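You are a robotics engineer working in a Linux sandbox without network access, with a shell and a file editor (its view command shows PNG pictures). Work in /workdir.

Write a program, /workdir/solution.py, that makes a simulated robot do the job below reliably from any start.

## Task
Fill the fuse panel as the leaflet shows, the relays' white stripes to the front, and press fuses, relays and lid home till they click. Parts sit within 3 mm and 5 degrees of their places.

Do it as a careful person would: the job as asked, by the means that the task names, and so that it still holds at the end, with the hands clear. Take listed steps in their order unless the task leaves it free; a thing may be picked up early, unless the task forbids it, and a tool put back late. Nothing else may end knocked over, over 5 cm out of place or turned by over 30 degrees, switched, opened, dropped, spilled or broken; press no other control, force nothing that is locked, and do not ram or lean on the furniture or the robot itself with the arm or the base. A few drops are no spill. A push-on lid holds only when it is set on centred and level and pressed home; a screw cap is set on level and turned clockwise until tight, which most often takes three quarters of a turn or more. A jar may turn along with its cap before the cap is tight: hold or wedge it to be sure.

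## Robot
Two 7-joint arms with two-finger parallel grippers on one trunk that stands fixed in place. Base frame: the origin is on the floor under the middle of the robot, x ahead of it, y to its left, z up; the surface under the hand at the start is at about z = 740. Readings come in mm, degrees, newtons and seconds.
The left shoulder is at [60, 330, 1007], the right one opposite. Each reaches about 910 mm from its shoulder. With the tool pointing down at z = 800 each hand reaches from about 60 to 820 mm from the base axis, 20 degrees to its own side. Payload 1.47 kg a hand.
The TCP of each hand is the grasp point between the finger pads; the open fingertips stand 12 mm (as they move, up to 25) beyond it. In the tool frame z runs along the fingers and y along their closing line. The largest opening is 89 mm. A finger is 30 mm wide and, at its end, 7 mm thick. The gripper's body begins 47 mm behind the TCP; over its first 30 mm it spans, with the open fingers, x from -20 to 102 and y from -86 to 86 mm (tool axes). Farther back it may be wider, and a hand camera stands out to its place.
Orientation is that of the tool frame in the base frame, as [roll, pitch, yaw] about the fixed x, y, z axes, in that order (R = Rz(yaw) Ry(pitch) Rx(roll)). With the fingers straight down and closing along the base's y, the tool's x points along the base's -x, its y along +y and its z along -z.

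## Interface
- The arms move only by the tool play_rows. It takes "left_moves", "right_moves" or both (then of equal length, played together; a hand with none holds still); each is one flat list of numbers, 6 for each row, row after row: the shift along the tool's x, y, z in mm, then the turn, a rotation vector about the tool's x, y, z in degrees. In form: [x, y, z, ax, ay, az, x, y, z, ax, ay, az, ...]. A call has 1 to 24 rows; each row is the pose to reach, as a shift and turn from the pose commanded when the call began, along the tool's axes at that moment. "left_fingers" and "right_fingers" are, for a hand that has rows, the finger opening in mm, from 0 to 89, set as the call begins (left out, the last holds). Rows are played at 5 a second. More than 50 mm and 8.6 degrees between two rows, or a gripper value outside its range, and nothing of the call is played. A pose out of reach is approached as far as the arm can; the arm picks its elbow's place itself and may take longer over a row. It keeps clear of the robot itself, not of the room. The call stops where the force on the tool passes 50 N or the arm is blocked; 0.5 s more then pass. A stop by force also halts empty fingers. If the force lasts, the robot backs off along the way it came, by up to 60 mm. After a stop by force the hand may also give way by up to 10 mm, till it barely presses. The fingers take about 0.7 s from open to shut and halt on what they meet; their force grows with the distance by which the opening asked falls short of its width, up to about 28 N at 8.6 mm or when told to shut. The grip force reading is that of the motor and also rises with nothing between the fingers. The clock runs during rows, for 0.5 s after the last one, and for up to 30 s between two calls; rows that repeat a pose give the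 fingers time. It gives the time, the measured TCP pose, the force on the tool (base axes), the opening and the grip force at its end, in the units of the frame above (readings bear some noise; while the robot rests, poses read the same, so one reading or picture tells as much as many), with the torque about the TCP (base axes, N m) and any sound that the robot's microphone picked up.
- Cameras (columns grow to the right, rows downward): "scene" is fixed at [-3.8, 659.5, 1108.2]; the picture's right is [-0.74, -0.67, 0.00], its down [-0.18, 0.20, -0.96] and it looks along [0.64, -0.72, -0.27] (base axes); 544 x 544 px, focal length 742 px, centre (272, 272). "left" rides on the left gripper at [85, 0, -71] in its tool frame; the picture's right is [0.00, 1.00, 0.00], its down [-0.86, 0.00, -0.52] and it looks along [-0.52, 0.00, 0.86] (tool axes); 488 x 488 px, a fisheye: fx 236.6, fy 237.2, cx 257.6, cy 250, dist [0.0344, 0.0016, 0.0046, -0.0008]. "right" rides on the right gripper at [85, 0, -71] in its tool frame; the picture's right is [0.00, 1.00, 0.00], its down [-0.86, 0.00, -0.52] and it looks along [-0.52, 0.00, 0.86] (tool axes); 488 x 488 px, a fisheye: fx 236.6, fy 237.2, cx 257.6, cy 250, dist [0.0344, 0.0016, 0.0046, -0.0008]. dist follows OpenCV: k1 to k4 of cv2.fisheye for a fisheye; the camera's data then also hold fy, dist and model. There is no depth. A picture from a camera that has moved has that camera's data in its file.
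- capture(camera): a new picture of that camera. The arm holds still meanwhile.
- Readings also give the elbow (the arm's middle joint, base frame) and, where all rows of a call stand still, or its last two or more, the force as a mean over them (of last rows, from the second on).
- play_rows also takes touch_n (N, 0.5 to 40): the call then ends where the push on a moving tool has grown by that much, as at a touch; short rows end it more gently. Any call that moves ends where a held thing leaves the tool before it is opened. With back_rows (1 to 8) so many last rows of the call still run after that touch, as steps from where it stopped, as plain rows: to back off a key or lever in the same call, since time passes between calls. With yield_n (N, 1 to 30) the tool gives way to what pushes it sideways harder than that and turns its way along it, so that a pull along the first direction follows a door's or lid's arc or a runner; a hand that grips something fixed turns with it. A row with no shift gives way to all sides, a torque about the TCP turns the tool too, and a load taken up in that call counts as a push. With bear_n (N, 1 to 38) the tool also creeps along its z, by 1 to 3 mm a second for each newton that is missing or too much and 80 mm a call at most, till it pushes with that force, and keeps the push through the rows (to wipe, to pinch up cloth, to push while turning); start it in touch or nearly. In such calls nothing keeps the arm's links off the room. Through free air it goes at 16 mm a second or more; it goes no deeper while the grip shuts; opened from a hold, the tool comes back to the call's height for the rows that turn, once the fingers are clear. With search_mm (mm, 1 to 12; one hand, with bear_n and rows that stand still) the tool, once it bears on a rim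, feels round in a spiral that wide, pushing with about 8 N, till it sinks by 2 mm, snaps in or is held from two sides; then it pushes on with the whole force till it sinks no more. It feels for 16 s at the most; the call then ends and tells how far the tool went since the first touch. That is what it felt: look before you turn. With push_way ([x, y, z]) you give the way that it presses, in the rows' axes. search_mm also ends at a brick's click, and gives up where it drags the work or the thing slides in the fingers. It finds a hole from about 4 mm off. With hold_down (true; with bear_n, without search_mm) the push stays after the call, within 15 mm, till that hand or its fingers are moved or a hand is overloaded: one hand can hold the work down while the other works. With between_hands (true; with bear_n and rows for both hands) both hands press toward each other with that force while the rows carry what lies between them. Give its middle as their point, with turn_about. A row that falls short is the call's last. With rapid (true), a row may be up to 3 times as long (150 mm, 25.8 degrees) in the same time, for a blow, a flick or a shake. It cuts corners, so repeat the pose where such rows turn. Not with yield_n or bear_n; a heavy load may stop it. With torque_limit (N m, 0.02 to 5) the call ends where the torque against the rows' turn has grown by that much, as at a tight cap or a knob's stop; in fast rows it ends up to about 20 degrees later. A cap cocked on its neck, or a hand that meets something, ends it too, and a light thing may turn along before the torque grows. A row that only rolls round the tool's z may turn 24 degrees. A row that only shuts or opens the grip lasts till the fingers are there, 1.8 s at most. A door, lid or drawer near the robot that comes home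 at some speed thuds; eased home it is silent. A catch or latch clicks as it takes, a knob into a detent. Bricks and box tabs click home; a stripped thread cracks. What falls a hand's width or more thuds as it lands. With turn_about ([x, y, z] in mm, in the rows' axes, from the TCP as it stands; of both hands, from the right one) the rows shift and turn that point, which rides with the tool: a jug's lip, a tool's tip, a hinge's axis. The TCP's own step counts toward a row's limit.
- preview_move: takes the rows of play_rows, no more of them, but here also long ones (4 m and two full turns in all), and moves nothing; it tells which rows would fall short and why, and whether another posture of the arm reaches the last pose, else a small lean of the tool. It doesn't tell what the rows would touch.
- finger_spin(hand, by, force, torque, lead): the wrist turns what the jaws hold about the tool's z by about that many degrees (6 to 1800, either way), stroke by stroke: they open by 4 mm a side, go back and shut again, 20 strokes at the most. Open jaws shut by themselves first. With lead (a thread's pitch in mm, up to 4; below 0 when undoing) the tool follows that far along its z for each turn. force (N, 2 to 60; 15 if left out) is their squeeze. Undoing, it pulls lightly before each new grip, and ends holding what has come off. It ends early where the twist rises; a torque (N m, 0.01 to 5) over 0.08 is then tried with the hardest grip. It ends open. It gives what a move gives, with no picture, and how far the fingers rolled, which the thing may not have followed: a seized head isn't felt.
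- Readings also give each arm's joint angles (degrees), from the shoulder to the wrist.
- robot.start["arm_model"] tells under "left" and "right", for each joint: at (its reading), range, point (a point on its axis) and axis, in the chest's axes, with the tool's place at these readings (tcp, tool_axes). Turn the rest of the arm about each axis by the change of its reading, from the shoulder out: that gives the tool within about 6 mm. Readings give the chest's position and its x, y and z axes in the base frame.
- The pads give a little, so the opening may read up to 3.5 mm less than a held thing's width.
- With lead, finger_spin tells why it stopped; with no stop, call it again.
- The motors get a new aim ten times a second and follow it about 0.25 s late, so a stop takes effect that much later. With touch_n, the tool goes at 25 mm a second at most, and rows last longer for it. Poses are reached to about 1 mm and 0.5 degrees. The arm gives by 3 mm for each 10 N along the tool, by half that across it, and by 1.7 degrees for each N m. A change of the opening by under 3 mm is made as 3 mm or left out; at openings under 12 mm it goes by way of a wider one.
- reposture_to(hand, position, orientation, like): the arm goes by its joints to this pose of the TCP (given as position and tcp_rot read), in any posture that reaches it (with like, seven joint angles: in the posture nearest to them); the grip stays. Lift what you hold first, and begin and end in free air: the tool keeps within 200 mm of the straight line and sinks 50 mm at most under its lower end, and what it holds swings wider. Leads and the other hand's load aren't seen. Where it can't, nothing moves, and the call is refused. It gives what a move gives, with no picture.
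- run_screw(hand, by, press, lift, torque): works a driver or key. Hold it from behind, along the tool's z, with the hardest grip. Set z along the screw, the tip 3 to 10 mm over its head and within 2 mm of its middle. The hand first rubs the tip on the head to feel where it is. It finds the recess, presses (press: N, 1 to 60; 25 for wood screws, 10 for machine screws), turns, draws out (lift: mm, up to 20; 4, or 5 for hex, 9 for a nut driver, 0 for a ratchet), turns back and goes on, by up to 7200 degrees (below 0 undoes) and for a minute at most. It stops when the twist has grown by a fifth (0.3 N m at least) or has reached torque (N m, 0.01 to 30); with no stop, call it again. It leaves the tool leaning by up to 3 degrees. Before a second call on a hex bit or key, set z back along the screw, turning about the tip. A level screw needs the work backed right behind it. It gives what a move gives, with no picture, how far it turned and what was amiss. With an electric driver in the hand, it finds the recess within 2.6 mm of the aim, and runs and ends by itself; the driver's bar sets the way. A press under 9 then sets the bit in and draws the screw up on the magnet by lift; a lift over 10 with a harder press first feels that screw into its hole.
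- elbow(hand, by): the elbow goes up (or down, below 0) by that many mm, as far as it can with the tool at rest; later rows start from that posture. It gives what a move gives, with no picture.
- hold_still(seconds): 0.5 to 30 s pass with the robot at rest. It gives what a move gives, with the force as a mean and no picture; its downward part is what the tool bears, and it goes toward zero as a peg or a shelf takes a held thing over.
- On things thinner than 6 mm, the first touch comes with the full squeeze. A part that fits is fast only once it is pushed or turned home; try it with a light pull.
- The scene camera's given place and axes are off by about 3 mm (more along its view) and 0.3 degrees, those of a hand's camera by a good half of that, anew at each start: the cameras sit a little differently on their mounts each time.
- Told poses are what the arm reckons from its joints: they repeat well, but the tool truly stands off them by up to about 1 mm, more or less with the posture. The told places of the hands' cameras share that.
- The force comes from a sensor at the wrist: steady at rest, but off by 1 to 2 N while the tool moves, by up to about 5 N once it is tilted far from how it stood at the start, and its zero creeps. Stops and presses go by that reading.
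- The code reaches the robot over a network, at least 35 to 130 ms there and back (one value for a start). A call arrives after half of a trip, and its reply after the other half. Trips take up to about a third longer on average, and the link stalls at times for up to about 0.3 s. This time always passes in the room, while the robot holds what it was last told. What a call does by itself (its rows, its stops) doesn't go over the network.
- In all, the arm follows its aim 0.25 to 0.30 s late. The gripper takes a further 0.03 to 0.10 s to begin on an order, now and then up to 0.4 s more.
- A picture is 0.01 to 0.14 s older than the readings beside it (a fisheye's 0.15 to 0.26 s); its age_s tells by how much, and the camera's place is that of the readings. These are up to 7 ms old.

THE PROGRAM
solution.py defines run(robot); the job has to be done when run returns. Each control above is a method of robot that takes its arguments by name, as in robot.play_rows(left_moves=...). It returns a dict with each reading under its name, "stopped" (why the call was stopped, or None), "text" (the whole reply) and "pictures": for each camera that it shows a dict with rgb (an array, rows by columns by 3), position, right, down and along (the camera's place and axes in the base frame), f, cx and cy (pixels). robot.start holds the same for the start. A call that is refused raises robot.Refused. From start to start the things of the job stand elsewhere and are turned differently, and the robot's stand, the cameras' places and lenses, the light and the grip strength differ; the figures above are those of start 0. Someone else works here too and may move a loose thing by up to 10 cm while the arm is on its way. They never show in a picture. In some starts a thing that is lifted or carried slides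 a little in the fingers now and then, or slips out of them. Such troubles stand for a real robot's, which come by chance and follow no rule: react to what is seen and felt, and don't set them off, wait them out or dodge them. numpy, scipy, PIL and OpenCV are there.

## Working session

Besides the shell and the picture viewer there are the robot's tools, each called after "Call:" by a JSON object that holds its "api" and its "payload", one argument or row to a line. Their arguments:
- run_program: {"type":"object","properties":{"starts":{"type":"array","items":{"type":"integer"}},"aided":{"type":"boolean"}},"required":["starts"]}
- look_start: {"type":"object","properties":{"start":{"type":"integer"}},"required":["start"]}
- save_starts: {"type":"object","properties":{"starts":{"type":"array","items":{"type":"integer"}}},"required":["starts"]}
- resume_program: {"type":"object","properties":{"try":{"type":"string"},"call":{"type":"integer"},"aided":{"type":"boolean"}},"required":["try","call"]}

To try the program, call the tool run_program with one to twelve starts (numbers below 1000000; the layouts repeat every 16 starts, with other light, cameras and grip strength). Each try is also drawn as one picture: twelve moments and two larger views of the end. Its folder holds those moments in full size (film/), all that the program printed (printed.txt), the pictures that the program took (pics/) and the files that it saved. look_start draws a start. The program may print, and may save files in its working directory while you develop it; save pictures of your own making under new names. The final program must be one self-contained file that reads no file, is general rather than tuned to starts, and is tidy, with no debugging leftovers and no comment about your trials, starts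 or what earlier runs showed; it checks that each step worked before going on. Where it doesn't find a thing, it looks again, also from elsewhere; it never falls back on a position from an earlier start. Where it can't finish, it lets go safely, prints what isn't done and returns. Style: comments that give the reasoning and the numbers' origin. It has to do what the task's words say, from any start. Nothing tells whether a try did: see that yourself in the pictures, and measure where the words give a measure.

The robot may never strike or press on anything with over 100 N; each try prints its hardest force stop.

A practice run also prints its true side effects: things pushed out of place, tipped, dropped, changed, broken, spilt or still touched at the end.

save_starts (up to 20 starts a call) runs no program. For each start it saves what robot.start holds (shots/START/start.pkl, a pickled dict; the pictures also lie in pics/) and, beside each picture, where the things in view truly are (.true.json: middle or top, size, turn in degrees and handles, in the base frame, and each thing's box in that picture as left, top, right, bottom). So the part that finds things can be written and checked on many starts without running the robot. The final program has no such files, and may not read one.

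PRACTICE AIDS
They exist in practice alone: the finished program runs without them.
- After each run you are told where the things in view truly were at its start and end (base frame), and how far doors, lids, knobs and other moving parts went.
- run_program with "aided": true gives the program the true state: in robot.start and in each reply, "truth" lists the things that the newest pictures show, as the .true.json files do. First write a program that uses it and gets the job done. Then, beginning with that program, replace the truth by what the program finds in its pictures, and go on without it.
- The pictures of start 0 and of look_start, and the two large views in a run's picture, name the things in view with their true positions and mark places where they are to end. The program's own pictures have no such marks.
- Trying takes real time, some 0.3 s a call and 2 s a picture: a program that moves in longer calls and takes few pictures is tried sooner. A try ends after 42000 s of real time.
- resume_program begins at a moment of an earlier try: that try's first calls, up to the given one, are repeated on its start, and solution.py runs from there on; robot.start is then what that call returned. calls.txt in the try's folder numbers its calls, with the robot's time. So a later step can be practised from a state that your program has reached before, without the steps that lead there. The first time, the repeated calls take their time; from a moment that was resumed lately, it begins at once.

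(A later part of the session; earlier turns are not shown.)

```bash
cd /workdir; ls; wc -l src/*.py dev/*.py solution.py; ls runs
```

```text
dev
pics
runs
shots
solution.py
src
start0
tools
view
   73 src/10_geometry.py
   65 src/20_picture.py
  114 src/30_panel.py
  123 src/50_hand.py
   57 dev/base.py
   26 dev/cam.py
   19 dev/guard.py
   56 dev/panel0.py
  431 solution.py
  964 total
002_start9
003_start0
004_start0
005_start0
006_start0
007_start0
008_start0
009_start0
010_start0
011_start0
012_start0
013_start0
014_start9
```

```bash
cd /workdir; cat solution.py
```

```text
import cv2
import numpy as np
from scipy.optimize import least_squares
from scipy.spatial.transform import Rotation

UP = np.array([0.0, 0.0, 1.0])
TABLE_Z = 740.0


class Trouble(Exception):
    """A step did not work out; the message tells what was seen or felt."""


# ------------------------------------------------------------------ geometry

def turn(vector):
    """Rotation matrix of a rotation vector in degrees."""
    return Rotation.from_rotvec(np.asarray(vector, float), degrees=True).as_matrix()


def turn_vector(matrix):
    return Rotation.from_matrix(matrix).as_rotvec(degrees=True)


def spin(degrees):
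    return turn(UP * degrees)


def heading(vector):
    return np.degrees(np.arctan2(vector[1], vector[0]))


def level(degrees):
    """Level unit vector with this heading."""
    return spin(degrees)[:, 0]


def wrap(degrees, period=360.0):
    return (degrees + period / 2) % period - period / 2


def unit(vector):
    return vector / np.maximum(np.linalg.norm(vector, axis=-1, keepdims=True), 1e-9)


class Pose:
    """A frame: place p and axes R (as columns). A * B is B, given in A, in A's parent."""

    def __init__(self, p, R=np.eye(3)):
        self.p, self.R = np.array(p, float), np.array(R, float)

    def __mul__(self, other):
        return Pose(self.at(other.p), self.R @ other.R)

    def at(self, points):
        return np.asarray(points, float) @ self.R.T + self.p

    def inverse(self):
        return Pose(-self.R.T @ self.p, self.R.T)

    def moved(self, shift, rotation=(0, 0, 0)):
        """Shifted, and turned about its own origin, both along the parent's axes."""
        return Pose(self.p + shift, turn(rotation) @ self.R)

    @property
    def yaw(self):
        return heading(self.R[:, 0])


def tool_axes(towards, lean):
    """Fingers down, leaning to point towards a heading; the camera is on that side."""
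    return spin(towards) @ turn([0, -lean, 0]) @ np.diag([1.0, -1.0, -1.0])


# ------------------------------------------------------------------ pictures

class Picture:
    """A hand camera's picture. Its pose has the axes right, down and along."""

    def __init__(self, data, tool, mount):
        self.rgb = data["rgb"].astype(np.float32)
        self.focal = np.array([data["f"], data["fy"]])
        self.centre = np.array([data["cx"], data["cy"]])
        self.dist = data["dist"]
        self.tool = tool
        axes = np.column_stack([data["right"], data["down"], data["along"]])
        self.told = Pose(data["position"], Rotation.from_matrix(axes).as_matrix())
        self.remount(mount)

    def remount(self, mount):
        """Correct the told pose by the mount's error (shift and turn in tool axes)."""
        self.pose = self.told.moved(self.tool.R @ mount[:3], self.tool.R @ mount[3:])

    def _stretch(self, angle):
        k, square = self.dist, angle * angle
        return 1 + square * (k[0] + square * (k[1] + square * (k[2] + square * k[3])))

    def project(self, points):
        local = (np.asarray(points, float) - self.pose.p) @ self.pose.R
        radius = np.maximum(np.hypot(local[..., 0], local[..., 1]), 1e-9)
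        angle = np.minimum(np.arctan2(radius, local[..., 2]), 1.5)
        scale = angle * self._stretch(angle) / radius
        return self.centre + self.focal * local[..., :2] * scale[..., None]

    def rays(self, pixels):
        flat = (np.asarray(pixels, float) - self.centre) / self.focal
        angle = bent = np.maximum(np.linalg.norm(flat, axis=-1, keepdims=True), 1e-9)
        for _ in range(6):
            angle = bent / self._stretch(angle)
        local = np.concatenate([flat * np.sin(angle) / bent, np.cos(angle)], -1)
        return local @ self.pose.R.T

    def at_height(self, pixels, z):
        rays = self.rays(pixels)
        return self.pose.p + rays * (z - self.pose.p[2]) / np.minimum(rays[..., 2:], -1e-3)

    def sample(self, pixels, image=None):
        """Values of the picture (or of an image like it) at fractional pixels."""
        image = self.rgb if image is None else image
        flat = pixels.reshape(-1, 2).astype(np.float32)
        count = len(flat)
        grid = np.vstack([flat, np.zeros((256 - count % 256, 2), np.float32)]).reshape(-1, 256, 2)
        values = cv2.remap(image, grid, None, cv2.INTER_CUBIC)
        values = values.reshape((-1,) + image.shape[2:])[:count]
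        return values.reshape(pixels.shape[:-1] + image.shape[2:])

    def plan(self, frame, width, depth, pitch, image=None):
        """The xy plane of a frame as seen from above: x to the right, y up."""
        return self.sample(self.project(frame.at(grid(width, depth, pitch))), image)


def grid(width, depth, pitch):
    """Points of a centred plan, row by row from its back to its front."""
    columns, rows = int(width / pitch), int(depth / pitch)
    x, y = np.meshgrid((np.arange(columns) - (columns - 1) / 2) * pitch,
                       ((rows - 1) / 2 - np.arange(rows)) * pitch)
    return np.dstack([x, y, np.zeros_like(x)])


# ------------------------------------------------------------------ the panel
# Panel and parts have x to the right, y to the back and z up. The panel's origin is
# the middle of its top. All sizes were measured in rectified close-up pictures.

PANEL_Z = 776.0

# The leaflet's steps 2 to 5, in its order: kind, colour, and the socket's x and y.
LEAFLET = (
    [("relay", colour, x, 30.5) for colour, x in (("grey", -66), ("black", 0), ("green", 66))]
    + [("maxi", "green", 75, -11.5), ("maxi", "blue", 75, -38.5)]
    + [("blade", colour, x, y)
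       for y, colours in ((-11.5, ("red", "orange", "yellow", "blue")),
                          (-38.5, ("blue", "white", "red", "yellow")))
       for x, colour in zip((-83, -49, -15, 19), colours)])

# The frame printed round a socket: half width, half depth, and the line's thickness.
# It is white round a relay and has the fuse's colour round a fuse.
FRAMES = {"blade": (11.45, 3.9, 2.2), "maxi": (16.65, 5.9, 2.4), "relay": (16.3, 16.2, 1.3)}
INKS = {"red": (200, 50, 45), "orange": (230, 140, 50), "yellow": (235, 205, 50),
        "blue": (55, 100, 190), "green": (50, 160, 70), "white": (235, 235, 235)}
# Mixes of R, G and B in which a frame stands out but the white text beside it doesn't.
INK_MIXES = {"red": (1, -.7, -.3), "orange": (.8, 0, -1), "yellow": (.3, .5, -1),
             "blue": (-.8, 0, 1), "green": (-.8, 1, -.2), "white": (.3, .4, .3)}


def search_panel(picture):
    """Match a drawing of the panel's top against the table; gives a score and a pose."""
    def features(rgb):
        red, green, blue = np.moveaxis(rgb, -1, 0)
        mixed = np.dstack([red - green, .35 * (red + green) - .7 * blue, .1 * (red + green + blue)])
        return cv2.GaussianBlur(mixed, (0, 0), 1)

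    x, y, _ = np.moveaxis(grid(208, 108, .5), -1, 0)
    drawing = np.full(x.shape + (3,), 50, np.float32)
    for kind, colour, sx, sy in LEAFLET:
        width, depth, line = FRAMES[kind]
        on_frame = abs(np.maximum(abs(x - sx) - width, abs(y - sy) - depth)) < line / 2
        drawing[on_frame] = INKS["white" if kind == "relay" else colour]
        if kind != "relay":                      # the caption, as a grey bar
            drawing[(abs(x - sx) < 13) & (abs(y - sy + depth + 5) < 2.2)] = 140
    drawing = features(cv2.resize(drawing, None, fx=.25, fy=.25, interpolation=cv2.INTER_AREA))

    found = []
    for yaw in range(-130, -49, 4):              # its front faces the robot, more or less
        area = Pose([650, -60, PANEL_Z], spin(yaw))
        match = cv2.matchTemplate(features(picture.plan(area, 900, 560, 2)), drawing,
                                  cv2.TM_CCOEFF_NORMED)
        _, score, _, spot = cv2.minMaxLoc(match)
        shift = (np.array(spot) - (np.array(match.shape[::-1]) - 1) / 2) * [2, -2]
        found.append((score, area * Pose([*shift, 0])))
    return max(found, key=lambda entry: entry[0])


def frame_pieces():
    """Short pieces of the printed frames: middles, normals, colour mixes, thicknesses."""
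    pieces = []
    for kind, colour, x, y in LEAFLET:
        width, depth, line = FRAMES[kind]
        mix = INK_MIXES["white" if kind == "relay" else colour]
        for side in range(4):
            normal, along = level(90 * side), level(90 * side + 90)
            out, half = (depth, width) if side % 2 else (width, depth)
            count = max(1, int(half // 4))
            for offset in 6 * (np.arange(count) - (count - 1) / 2):
                pieces.append(([x, y, 0] + out * normal + offset * along, normal, mix, line))
    return [np.array(column) for column in zip(*pieces)]


def fit_panel(picture, pose):
    """The panel's pose as this picture has it, from a guess good to 4 mm; or None.

    The middle of a printed line is not shifted by blur, so the fit is good to about
    a tenth of a pixel. Hidden pieces show no line and drop out.
    """
    middles, normals, mixes, lines = frame_pieces()
    along, index = np.cross(UP, normals), np.arange(len(middles))
    taps = np.linspace(-2.4, 2.4, 25) / (lines[:, None] / 2)
    ridge = (1 - taps ** 2) * np.exp(-taps ** 2 / 2)
    ridge = unit(ridge - ridge.mean(1, keepdims=True))
    for reach in (5, 2, 1.2):
        across = np.arange(-reach - 2.4, reach + 2.41, .2)
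        points = (middles[:, None, None] + across[:, None, None] * normals[:, None, None]
                  + np.linspace(-2, 2, 5)[:, None] * along[:, None, None])
        profiles = np.einsum("ntsc,nc->nt", picture.sample(picture.project(pose.at(points))), mixes)
        windows = np.lib.stride_tricks.sliding_window_view(profiles / 5, 25, 1)
        response = np.einsum("ntk,nk->nt", windows, ridge)
        best, fraction, peaked = peaks(response)
        strength = response[index, best]
        good = peaked & (strength > 25) & (strength > .7 * 5 * windows[index, best].std(1))
        if good.sum() < 25:
            return None
        seen = (middles + (across[12 + best] + .2 * fraction)[:, None] * normals)[good]
        pixels = picture.project(pose.at(seen))
        way = unit(picture.project(pose.at(seen + along[good])) - pixels)[:, ::-1] * [-1, 1]

        def misfit(change):
            tried = pose.moved(change[:3], change[3:])
            off = ((picture.project(tried.at(middles[good])) - pixels) * way).sum(1)
            return np.append(off, 10 * tried.R[:2, 2])      # the panel lies about level

        fit = least_squares(misfit, np.zeros(6), loss="cauchy", f_scale=.15 * reach)
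        pose = pose.moved(fit.x[:3], fit.x[3:])
    return pose if (abs(fit.fun) < .3).sum() >= 22 else None


def peaks(curves):
    """For each row: its highest index, the fraction beyond it, and whether it is a peak."""
    index = np.arange(len(curves))
    best = np.clip(curves.argmax(1), 1, curves.shape[1] - 2)
    before, top, after = (curves[index, best + step] for step in (-1, 0, 1))
    fraction = np.clip((before - after) / np.minimum(2 * (before + after) - 4 * top, -1e-6), -1, 1)
    return best, fraction, (top >= before) & (top >= after)


# ------------------------------------------------------------------ the hands

CAMERA = np.array([85.0, 0.0, -71.0])      # in the tool frame
# From arm_model: the last wrist joint is 247 mm behind the TCP, the one before it 76 mm
# beside that, and the stretched arm spans 649 mm. The rest is kept for the elbow.
WRIST_BACK, WRIST_ASIDE, ARM_SPAN = 247.0, 76.0, 632.0


class Hand:
    def __init__(self, robot, name):
        self.robot, self.name = robot, name
        self.side = 1 if name == "left" else -1
        self.shoulder = np.array([60.0, 330.0 * self.side, 1007.0])
        self.mount = np.zeros(6)
        self.read(robot.start)

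    def read(self, reply):
        def value(key):
            return np.array(reply[f"{self.name}_{key}"], float)
        axes = Rotation.from_euler("xyz", value("tcp_rot"), degrees=True).as_matrix()
        self.pose = Pose(value("position"), axes)
        self.force, self.joints = value("wrist_force"), value("joint angles")
        self.width = float(value("width"))
        self.stopped, self.text = reply["stopped"], reply["text"]

    def split(self, pose):
        """An orientation as a tilt (rotation vector) and the camera's heading before it.

        Also gives the heading from the shoulder to the wrist: with the camera on that
        side, joint 7 is in the middle of its range.
        """
        fingers = pose.R[:, 2]
        tilt = unit(np.cross(-UP, fingers)) * np.degrees(np.arccos(np.clip(-fingers[2], -1, 1)))
        outward = heading(pose.p - WRIST_BACK * fingers - self.shoulder)
        return tilt, outward + wrap(heading(turn(-tilt) @ pose.R[:, 0]) - outward), outward

    def reaches(self, pose):
        fingers = pose.R[:, 2]
        wrist = pose.p - WRIST_BACK * fingers - self.shoulder
        lengthwise = wrist @ fingers
        span = np.hypot(lengthwise, np.linalg.norm(wrist - lengthwise * fingers) - WRIST_ASIDE)
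        _, camera, outward = self.split(pose)
        return 230 < span < ARM_SPAN and abs(camera - outward) < 135

    def path(self, goal, step):
        """Poses on a straight line to the goal, turning the way joint 7 allows."""
        tilt, camera, outward = self.split(self.pose)
        wound = outward + self.side * self.joints[6]
        camera = wound + wrap(camera - wound)
        new_tilt, new_camera, _ = self.split(goal)
        angle = np.hypot(np.linalg.norm(new_tilt - tilt), new_camera - camera)
        count = int(max(np.linalg.norm(goal.p - self.pose.p) / step, angle / 7.5)) + 1
        return [Pose(self.pose.p + share * (goal.p - self.pose.p),
                     turn(tilt + share * (new_tilt - tilt))
                     @ tool_axes(camera + share * (new_camera - camera), 0))
                for share in np.arange(1, count + 1) / count]

    def play(self, poses, fingers=None, **options):
        """One call. Rows count from the commanded pose, which in free air is the read one."""
        steps = [self.pose.inverse() * pose for pose in poses]
        options[self.name + "_moves"] = [float(number) for step in steps
                                         for number in (*step.p, *turn_vector(step.R))]
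        if fingers is not None:
            options[self.name + "_fingers"] = float(fingers)
        self.read(self.robot.play_rows(**options))

    def move(self, goal, fingers=None, step=40.0):
        """Go to a pose through free air and come to rest there."""
        for _ in range(4):
            poses = self.path(goal, step)
            self.play((poses + poses[-1:])[:24], fingers)
            if self.stopped:
                raise Trouble(f"the {self.name} hand was stopped: {self.stopped}")
            off = self.pose.inverse() * goal
            if np.linalg.norm(off.p) < 2 and np.linalg.norm(turn_vector(off.R)) < 1:
                return
        raise Trouble(f"the {self.name} hand does not get to {goal.p.round()}")

    def grip(self, opening):
        self.play([self.pose] * 4, opening)

    def picture(self):
        data = self.robot.capture(camera=self.name)["pictures"][self.name]
        return Picture(data, self.pose, self.mount)

    def view(self, target, offset, towards=None):
        """A pose with the camera at an offset (beyond, left, up) from a target, or None.

        The tool leans so that the target shows just clear of the fingertips, and more
        where the arm needs that to get there.
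        """
        towards = heading(target - self.shoulder) if towards is None else towards
        camera = target + spin(towards) @ offset
        least = max(0, int(22 - np.degrees(np.arctan2(offset[0], offset[2]))))
        for lean in range(least, least + 40, 2):
            axes = tool_axes(towards, lean)
            pose = Pose(camera - axes @ CAMERA, axes)
            if self.reaches(pose):
                return pose
        return None

    def calibrate(self, pictures, panel):
        """Find the camera mount's error: the panel has to lie alike in all the pictures."""
        seen = [(picture, fit_panel(picture, panel)) for picture in pictures]
        seen = [(picture, picture.pose.inverse() * pose) for picture, pose in seen if pose]
        if len(seen) < 3:
            raise Trouble(f"the {self.name} camera does not make out the panel")

        def misfit(x):
            # Weights: a told pose is good to 0.5 mm and 0.15 degrees, a mount to 3 mm and 0.25.
            errors = [x[:3] / 3, x[3:6] / .25]
            for picture, local in seen:
                picture.remount(x[:6])
                pose = picture.pose * local
                errors += [(pose.p - [x[6], x[7], PANEL_Z]) / .5,
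                           turn_vector(pose.R @ spin(-x[8])) / .15]
            return np.concatenate(errors)

        x = least_squares(misfit, [0] * 6 + [*panel.p[:2], panel.yaw], loss="soft_l1").x
        self.mount = x[:6]
        self.panel = Pose([x[6], x[7], PANEL_Z], spin(x[8]))


# ---- development harness
import pickle, time
np.set_printoptions(precision=2,suppress=True,linewidth=200)
class Guard:
    def __init__(s,robot,calls=2500,seconds=2400):
        s._r=robot; s.start=robot.start; s.Refused=robot.Refused; s.n=0; s.calls=calls; s.end=time.time()+seconds; s.truth=robot.start.get('truth'); s.last=robot.start
    def __getattr__(s,k):
        f=getattr(s._r,k)
        def g(**kw):
            s.n+=1
            if s.n>s.calls or time.time()>s.end: raise SystemExit('budget spent')
            o=f(**kw)
            if 'truth' in o: s.truth=o['truth']
            if 'time_s' in o: s.last=o
            return o
        return g
def dump(pic,tag,**kw):
    return dict(tag=tag,rgb=pic.rgb.astype(np.uint8),f=pic.focal[0],fy=pic.focal[1],cx=pic.centre[0],cy=pic.centre[1],dist=pic.dist,position=pic.told.p,right=pic.told.R[:,0],down=pic.told.R[:,1],along=pic.told.R[:,2],tool=(pic.tool.p,pic.tool.R),**kw)

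def run(robot):
    robot=Guard(robot,400,600)
    L,R=Hand(robot,'left'),Hand(robot,'right'); D=[]; T={}
    def note():
        for t in robot.truth or []: T[t['name'],tuple(t['centre'])]=t
    def shot(h,tag):
        p=h.picture(); note(); D.append(dump(p,tag,hand=h.name,width=h.width,q=h.joints)); return p
    def look(h,target,off,tag,towards=None,fingers=None):
        v=h.view(np.array(target,float),np.array(off,float),towards)
        if v is None: print('no view',tag); return None
        h.move(v,fingers); return shot(h,tag)
    note()
    try:
        for h in (L,R): h.move(Pose([480,h.side*380,980],tool_axes(0,10)),0)
        S=[]
        for h,ys in ((R,(-450,-150)),(L,(250,50))):
            for y in ys: S.append(look(h,[610,y,740],[0,0,330],'survey',0))
            h.move(Pose([450,h.side*380,980],tool_axes(0,10)))
        sc,panel=max((search_panel(p) for p in S),key=lambda e:e[0]); print('panel %.2f'%sc,panel.p,panel.yaw)
        for h in (R,L):
            out=heading(panel.p-h.shoulder); C=[]
            for dy,off in ((-45,[0,0,190]),(0,[-50,0,170]),(0,[20,0,190]),(45,[0,0,190])):
                for back in range(0,200,20):
                    o=np.array(off,float)+spin(-dy)@[-back,0,0]
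                    if h.view(panel.p,o,out+dy): break
                C.append(look(h,panel.p,o,'calib',out+dy))
            h.calibrate([c for c in C if c],panel); print(h.name,h.mount,h.panel.p,round(h.panel.yaw,2))
            for (n,c),t in list(T.items()):
                if h is R and 'relay' in n:
                    for a in (60,180,300): look(h,[c[0],c[1],770],level(a)*95+[0,0,145],n)
                if h is R and 'lid' in n: look(h,[c[0],c[1],788],[0,0,190],n,t['yaw']+90)
                if h is L and n=='green maxi fuse': look(h,c,[-20,0,160],n,t['yaw']+90)
                if h is L and n=='orange blade fuse': look(h,c,[30,0,150],n,t['yaw']+90)
            h.move(Pose(h.pose.p+[0,0,60],h.pose.R)); h.move(Pose([450,h.side*380,980],tool_axes(0,10)))
    finally:
        pickle.dump(dict(D=D,T=list(T.values()),mount={h.name:h.mount for h in (L,R)},panel={h.name:(h.panel.p,h.panel.R) for h in (L,R) if hasattr(h,'panel')}),open('D.pkl','wb'))
```

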